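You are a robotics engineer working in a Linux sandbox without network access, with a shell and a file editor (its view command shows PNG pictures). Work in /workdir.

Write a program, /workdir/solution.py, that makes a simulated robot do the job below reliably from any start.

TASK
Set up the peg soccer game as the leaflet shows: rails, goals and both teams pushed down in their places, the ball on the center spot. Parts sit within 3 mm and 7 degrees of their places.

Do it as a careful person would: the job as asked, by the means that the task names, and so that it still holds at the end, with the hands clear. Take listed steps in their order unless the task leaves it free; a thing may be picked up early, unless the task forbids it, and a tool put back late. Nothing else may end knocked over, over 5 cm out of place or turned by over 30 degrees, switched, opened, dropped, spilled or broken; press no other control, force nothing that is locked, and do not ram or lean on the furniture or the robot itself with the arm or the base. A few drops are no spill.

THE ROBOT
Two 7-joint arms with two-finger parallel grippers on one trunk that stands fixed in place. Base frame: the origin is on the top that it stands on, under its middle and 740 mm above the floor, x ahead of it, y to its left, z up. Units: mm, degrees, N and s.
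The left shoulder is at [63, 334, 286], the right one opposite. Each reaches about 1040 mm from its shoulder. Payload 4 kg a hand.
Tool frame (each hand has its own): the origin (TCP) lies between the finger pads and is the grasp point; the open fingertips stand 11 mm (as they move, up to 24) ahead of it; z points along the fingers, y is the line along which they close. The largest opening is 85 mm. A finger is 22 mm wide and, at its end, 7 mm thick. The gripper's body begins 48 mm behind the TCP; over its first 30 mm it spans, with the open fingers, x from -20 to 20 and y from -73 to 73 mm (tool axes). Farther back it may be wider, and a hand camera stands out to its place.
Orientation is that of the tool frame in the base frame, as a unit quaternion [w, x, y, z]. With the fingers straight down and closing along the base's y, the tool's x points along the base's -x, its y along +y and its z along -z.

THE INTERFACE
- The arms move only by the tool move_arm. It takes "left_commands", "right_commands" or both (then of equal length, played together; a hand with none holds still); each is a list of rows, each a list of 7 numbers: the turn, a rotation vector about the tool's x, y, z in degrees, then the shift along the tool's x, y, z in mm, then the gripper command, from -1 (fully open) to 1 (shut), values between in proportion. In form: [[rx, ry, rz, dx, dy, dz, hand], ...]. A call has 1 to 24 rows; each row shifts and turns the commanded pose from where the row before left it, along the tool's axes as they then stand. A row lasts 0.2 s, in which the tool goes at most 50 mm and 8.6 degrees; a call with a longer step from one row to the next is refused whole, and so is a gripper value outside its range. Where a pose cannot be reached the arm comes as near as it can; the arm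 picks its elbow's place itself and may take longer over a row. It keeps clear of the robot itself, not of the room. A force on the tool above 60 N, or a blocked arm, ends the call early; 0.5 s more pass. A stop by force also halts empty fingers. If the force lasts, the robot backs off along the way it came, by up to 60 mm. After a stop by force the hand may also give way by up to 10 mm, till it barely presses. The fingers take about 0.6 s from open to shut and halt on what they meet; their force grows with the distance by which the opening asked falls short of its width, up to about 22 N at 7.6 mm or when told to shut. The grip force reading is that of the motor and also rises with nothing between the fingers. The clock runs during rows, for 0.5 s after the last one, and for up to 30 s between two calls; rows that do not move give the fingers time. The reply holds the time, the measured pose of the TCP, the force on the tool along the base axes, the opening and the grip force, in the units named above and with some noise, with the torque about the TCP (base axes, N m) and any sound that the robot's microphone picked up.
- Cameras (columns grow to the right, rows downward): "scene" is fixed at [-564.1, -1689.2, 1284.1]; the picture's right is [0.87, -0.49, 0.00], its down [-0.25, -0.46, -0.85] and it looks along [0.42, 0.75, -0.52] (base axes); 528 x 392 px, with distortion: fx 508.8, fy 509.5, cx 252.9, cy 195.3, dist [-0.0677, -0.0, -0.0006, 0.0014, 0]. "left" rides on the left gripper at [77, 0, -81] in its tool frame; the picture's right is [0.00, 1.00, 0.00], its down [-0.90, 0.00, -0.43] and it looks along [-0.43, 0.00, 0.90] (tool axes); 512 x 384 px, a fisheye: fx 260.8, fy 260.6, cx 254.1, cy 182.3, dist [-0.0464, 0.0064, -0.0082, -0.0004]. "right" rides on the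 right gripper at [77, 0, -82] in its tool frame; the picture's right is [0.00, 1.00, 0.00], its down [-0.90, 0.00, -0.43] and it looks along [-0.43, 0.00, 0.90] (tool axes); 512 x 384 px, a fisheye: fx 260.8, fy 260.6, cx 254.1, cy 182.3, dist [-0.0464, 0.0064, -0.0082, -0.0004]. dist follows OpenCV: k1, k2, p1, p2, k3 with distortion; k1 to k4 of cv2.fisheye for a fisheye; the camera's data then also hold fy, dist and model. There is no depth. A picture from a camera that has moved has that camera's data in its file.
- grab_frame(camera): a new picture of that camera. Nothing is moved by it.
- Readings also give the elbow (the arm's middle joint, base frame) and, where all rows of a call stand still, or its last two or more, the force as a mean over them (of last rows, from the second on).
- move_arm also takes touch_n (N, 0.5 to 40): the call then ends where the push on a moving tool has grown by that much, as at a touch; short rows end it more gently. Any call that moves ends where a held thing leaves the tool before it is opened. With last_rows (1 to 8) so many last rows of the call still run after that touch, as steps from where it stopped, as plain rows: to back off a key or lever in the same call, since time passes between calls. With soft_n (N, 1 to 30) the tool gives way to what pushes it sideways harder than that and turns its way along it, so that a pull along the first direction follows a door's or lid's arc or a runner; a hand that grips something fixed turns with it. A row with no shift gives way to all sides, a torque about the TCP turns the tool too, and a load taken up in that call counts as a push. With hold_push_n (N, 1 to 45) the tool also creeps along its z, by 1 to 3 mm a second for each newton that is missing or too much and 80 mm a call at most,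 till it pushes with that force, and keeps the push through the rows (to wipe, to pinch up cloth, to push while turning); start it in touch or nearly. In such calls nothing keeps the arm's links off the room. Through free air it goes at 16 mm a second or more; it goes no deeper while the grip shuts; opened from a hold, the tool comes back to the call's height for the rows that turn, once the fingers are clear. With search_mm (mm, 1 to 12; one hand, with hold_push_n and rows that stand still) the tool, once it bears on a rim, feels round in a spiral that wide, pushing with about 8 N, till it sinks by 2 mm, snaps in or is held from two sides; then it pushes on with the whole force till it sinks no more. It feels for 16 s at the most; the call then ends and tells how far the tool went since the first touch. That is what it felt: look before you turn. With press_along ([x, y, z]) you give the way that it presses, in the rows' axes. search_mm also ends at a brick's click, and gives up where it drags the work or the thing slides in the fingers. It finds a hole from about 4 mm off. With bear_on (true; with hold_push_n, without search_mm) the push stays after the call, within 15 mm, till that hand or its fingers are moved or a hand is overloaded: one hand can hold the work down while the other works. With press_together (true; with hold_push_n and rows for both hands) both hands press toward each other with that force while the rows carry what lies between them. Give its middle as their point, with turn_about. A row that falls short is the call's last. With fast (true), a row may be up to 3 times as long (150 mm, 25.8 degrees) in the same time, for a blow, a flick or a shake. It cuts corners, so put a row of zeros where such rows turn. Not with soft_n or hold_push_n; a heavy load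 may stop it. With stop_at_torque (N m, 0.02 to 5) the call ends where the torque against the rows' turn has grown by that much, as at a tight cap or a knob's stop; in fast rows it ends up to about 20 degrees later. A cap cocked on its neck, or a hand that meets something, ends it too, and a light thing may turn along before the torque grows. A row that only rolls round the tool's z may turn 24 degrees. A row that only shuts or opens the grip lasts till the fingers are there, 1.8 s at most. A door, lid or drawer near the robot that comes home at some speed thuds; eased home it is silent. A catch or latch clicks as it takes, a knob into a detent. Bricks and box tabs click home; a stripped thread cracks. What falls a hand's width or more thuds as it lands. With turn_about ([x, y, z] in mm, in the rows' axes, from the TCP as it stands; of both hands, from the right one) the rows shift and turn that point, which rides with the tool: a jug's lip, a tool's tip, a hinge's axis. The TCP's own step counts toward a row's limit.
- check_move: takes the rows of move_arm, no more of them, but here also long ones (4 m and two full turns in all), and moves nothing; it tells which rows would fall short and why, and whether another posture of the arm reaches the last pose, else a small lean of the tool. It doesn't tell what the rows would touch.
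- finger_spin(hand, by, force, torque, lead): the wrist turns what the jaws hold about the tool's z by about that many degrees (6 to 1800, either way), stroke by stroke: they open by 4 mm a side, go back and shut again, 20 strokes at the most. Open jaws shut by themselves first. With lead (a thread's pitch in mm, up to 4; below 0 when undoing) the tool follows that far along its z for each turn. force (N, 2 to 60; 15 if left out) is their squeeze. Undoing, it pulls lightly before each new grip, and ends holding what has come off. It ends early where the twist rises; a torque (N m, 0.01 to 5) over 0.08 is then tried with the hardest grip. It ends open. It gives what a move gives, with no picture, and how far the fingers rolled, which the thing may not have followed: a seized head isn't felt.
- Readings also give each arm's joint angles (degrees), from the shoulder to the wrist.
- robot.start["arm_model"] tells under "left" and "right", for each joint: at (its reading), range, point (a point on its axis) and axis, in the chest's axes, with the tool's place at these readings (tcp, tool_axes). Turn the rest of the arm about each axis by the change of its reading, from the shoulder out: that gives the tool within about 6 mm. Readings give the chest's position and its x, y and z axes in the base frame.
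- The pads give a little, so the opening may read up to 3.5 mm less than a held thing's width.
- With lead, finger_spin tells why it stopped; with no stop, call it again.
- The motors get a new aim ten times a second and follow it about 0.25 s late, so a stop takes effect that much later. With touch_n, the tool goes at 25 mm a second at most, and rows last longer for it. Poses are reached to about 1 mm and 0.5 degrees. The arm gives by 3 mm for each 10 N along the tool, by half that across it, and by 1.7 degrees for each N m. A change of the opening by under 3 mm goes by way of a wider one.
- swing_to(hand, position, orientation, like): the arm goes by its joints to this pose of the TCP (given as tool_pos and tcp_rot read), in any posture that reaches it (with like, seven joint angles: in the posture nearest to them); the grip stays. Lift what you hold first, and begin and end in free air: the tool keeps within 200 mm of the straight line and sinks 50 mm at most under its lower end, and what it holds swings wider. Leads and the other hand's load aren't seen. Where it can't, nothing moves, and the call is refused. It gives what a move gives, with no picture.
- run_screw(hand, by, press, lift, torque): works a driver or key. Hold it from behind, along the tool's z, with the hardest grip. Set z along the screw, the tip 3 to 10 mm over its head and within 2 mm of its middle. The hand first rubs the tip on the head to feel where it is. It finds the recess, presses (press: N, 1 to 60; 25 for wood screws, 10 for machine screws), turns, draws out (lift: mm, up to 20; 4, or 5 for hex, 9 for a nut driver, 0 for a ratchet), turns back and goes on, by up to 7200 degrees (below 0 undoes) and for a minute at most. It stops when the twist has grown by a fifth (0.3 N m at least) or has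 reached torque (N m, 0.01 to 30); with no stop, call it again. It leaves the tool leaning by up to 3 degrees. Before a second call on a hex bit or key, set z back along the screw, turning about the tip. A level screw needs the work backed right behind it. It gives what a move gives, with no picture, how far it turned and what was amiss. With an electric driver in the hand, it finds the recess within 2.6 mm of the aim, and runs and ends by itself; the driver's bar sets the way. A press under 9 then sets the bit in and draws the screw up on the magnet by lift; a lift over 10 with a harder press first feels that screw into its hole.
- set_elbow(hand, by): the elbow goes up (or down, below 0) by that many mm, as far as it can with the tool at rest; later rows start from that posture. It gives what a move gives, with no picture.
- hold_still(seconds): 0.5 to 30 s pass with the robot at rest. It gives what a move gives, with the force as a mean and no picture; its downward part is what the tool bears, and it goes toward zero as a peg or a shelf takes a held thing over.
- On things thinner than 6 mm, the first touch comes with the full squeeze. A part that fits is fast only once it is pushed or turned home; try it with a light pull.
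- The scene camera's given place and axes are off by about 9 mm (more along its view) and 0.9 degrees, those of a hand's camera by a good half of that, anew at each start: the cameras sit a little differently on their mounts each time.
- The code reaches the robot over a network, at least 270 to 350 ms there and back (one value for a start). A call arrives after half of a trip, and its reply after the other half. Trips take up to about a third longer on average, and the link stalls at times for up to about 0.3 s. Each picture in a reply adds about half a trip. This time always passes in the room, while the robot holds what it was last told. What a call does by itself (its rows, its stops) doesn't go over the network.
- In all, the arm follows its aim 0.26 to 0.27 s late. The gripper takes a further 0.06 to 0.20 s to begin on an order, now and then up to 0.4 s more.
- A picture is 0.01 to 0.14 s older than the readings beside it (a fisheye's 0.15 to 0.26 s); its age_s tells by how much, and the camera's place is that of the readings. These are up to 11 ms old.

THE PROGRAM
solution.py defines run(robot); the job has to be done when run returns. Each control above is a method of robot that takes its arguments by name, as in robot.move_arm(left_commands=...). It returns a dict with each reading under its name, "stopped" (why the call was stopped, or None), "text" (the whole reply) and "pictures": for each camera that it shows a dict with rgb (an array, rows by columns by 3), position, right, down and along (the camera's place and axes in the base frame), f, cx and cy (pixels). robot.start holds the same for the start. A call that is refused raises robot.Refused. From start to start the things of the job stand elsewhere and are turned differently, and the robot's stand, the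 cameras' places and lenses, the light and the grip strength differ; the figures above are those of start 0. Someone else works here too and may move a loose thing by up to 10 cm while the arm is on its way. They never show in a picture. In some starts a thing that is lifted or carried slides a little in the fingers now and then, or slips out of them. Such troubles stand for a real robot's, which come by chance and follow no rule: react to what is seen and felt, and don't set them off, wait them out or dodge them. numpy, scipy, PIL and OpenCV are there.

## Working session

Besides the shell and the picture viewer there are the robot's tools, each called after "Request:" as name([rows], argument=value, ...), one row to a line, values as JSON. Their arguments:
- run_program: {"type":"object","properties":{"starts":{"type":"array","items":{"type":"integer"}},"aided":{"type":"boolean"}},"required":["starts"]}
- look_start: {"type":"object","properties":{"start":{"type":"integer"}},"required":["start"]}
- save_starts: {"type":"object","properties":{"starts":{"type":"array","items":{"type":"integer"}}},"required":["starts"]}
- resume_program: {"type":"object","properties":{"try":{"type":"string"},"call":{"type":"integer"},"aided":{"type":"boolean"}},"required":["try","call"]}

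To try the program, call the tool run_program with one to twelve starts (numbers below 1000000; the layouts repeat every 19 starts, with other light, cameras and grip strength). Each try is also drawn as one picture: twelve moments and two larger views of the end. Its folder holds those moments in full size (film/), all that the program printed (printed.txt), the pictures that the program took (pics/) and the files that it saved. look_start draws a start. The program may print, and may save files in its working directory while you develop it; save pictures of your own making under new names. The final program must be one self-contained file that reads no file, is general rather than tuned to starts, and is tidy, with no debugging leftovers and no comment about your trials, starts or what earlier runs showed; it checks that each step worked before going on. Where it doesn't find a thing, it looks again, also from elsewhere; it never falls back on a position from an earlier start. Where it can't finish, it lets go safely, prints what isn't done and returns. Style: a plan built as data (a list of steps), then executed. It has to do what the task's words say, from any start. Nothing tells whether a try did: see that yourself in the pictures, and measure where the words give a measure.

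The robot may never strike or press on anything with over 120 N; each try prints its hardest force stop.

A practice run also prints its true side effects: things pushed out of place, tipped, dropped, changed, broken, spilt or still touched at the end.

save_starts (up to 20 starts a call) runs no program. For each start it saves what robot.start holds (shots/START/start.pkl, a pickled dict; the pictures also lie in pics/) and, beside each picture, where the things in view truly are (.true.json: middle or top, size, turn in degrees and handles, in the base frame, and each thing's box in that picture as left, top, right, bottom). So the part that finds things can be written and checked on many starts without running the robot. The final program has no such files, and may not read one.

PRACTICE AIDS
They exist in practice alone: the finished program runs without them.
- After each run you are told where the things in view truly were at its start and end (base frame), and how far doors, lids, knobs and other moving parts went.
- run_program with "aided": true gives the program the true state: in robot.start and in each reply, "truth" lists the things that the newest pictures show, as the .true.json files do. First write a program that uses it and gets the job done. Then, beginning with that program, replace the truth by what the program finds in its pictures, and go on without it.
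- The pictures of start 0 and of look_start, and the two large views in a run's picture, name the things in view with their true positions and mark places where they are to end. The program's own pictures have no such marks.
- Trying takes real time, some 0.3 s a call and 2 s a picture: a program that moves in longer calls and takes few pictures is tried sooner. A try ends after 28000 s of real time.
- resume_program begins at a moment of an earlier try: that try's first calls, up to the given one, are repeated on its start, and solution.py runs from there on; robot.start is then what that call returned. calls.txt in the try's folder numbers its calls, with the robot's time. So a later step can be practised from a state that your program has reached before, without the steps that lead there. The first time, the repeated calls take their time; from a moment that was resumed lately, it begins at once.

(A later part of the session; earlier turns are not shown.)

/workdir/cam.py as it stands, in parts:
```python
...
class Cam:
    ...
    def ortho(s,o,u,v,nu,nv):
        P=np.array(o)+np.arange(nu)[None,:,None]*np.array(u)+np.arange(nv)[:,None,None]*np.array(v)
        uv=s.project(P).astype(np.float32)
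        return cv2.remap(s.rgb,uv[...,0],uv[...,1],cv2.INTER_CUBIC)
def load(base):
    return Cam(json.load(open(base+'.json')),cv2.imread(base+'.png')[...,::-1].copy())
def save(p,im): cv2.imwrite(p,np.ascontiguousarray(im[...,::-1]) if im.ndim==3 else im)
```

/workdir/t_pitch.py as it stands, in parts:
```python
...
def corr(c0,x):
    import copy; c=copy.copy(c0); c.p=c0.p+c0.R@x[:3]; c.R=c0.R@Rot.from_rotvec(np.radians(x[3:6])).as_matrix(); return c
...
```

View /workdir/v/m1.png

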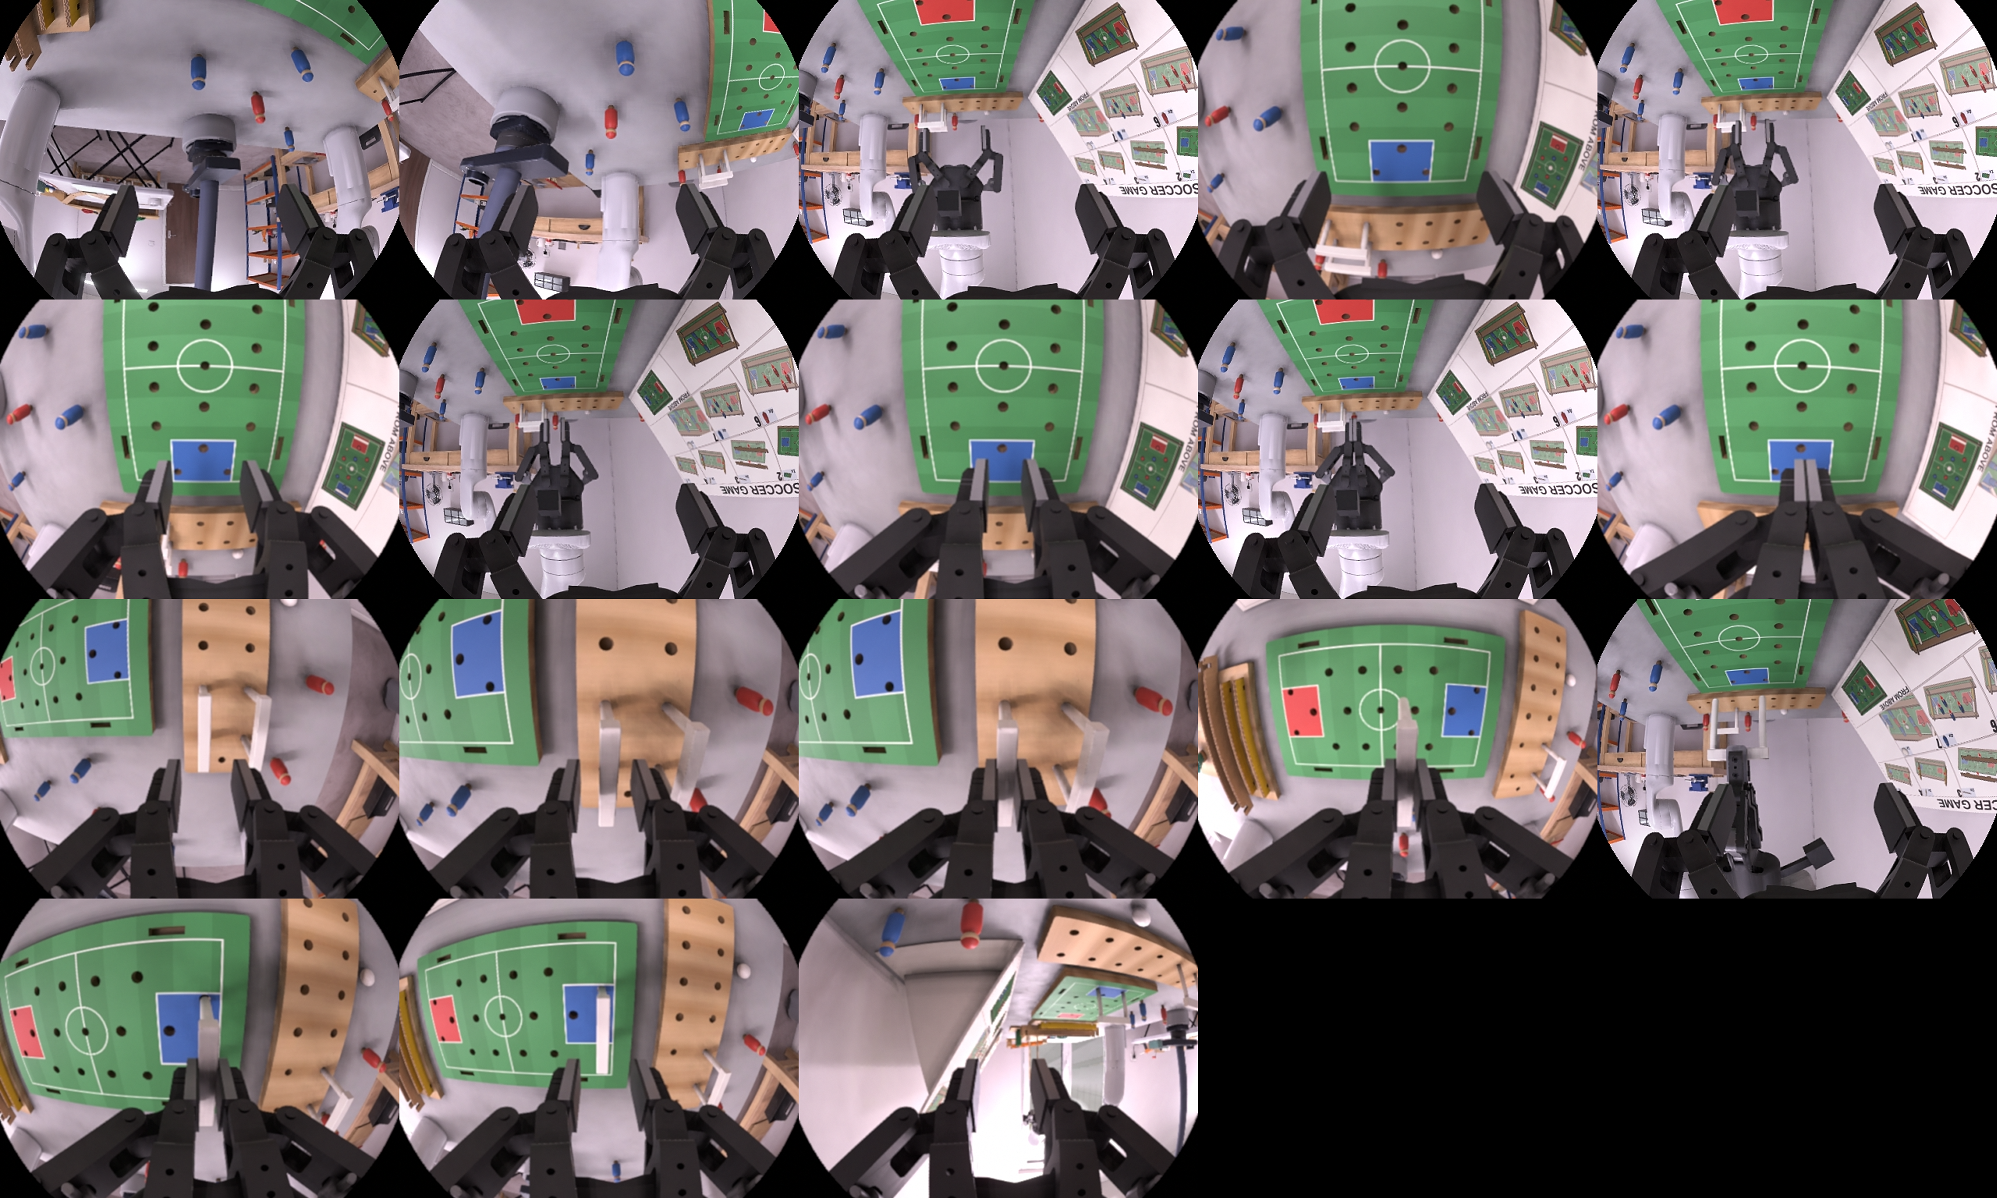

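```bash
cd /workdir; python3 - <<'E'
from cam import *
from t_pitch import corr
def L(n):
    c=corr(load(f'runs/008_start0/pics/{n}_left'),np.array([-4.752,-3.017,4.596,-0.433,-0.546,0.177])); c.p+=[-.2,-1.5,0]; return c
def gr(a,st):
    a=a.copy();b=a.copy()
    for k in range(0,1500,st): cv2.line(b,(0,k),(2000,k),(255,255,0),1);cv2.line(b,(k,0),(k,2000),(255,255,0),1)
    return cv2.addWeighted(a,.8,b,.2,0)
o=[gr(L(n).ortho([364.1-80,-59.2,131.6+130],[1/3,0,0],[0,0,-1/3],480,480),30) for n in('021','027','033','039')]
p=[gr(L('061').ortho([366.1-60,-27.6,170.4+20],[.25,0,0],[0,0,-.25],480,480),40)]
p.append(gr(L('015').ortho([-120,0,240],[.5,0,0],[0,0,-.5],480,480),40))
p.append(gr(L('009').ortho([0,-120,240],[0,.5,0],[0,0,-.5],480,480),40))
p.append(gr(load('runs/008_start0/pics/078_right').ortho([500,-215,290],[.625,0,0],[0,0,-.625],480,480),32))
save('v/m1.png',np.vstack([np.hstack(o),np.hstack(p)]))
E
```

```text
(no output)
```

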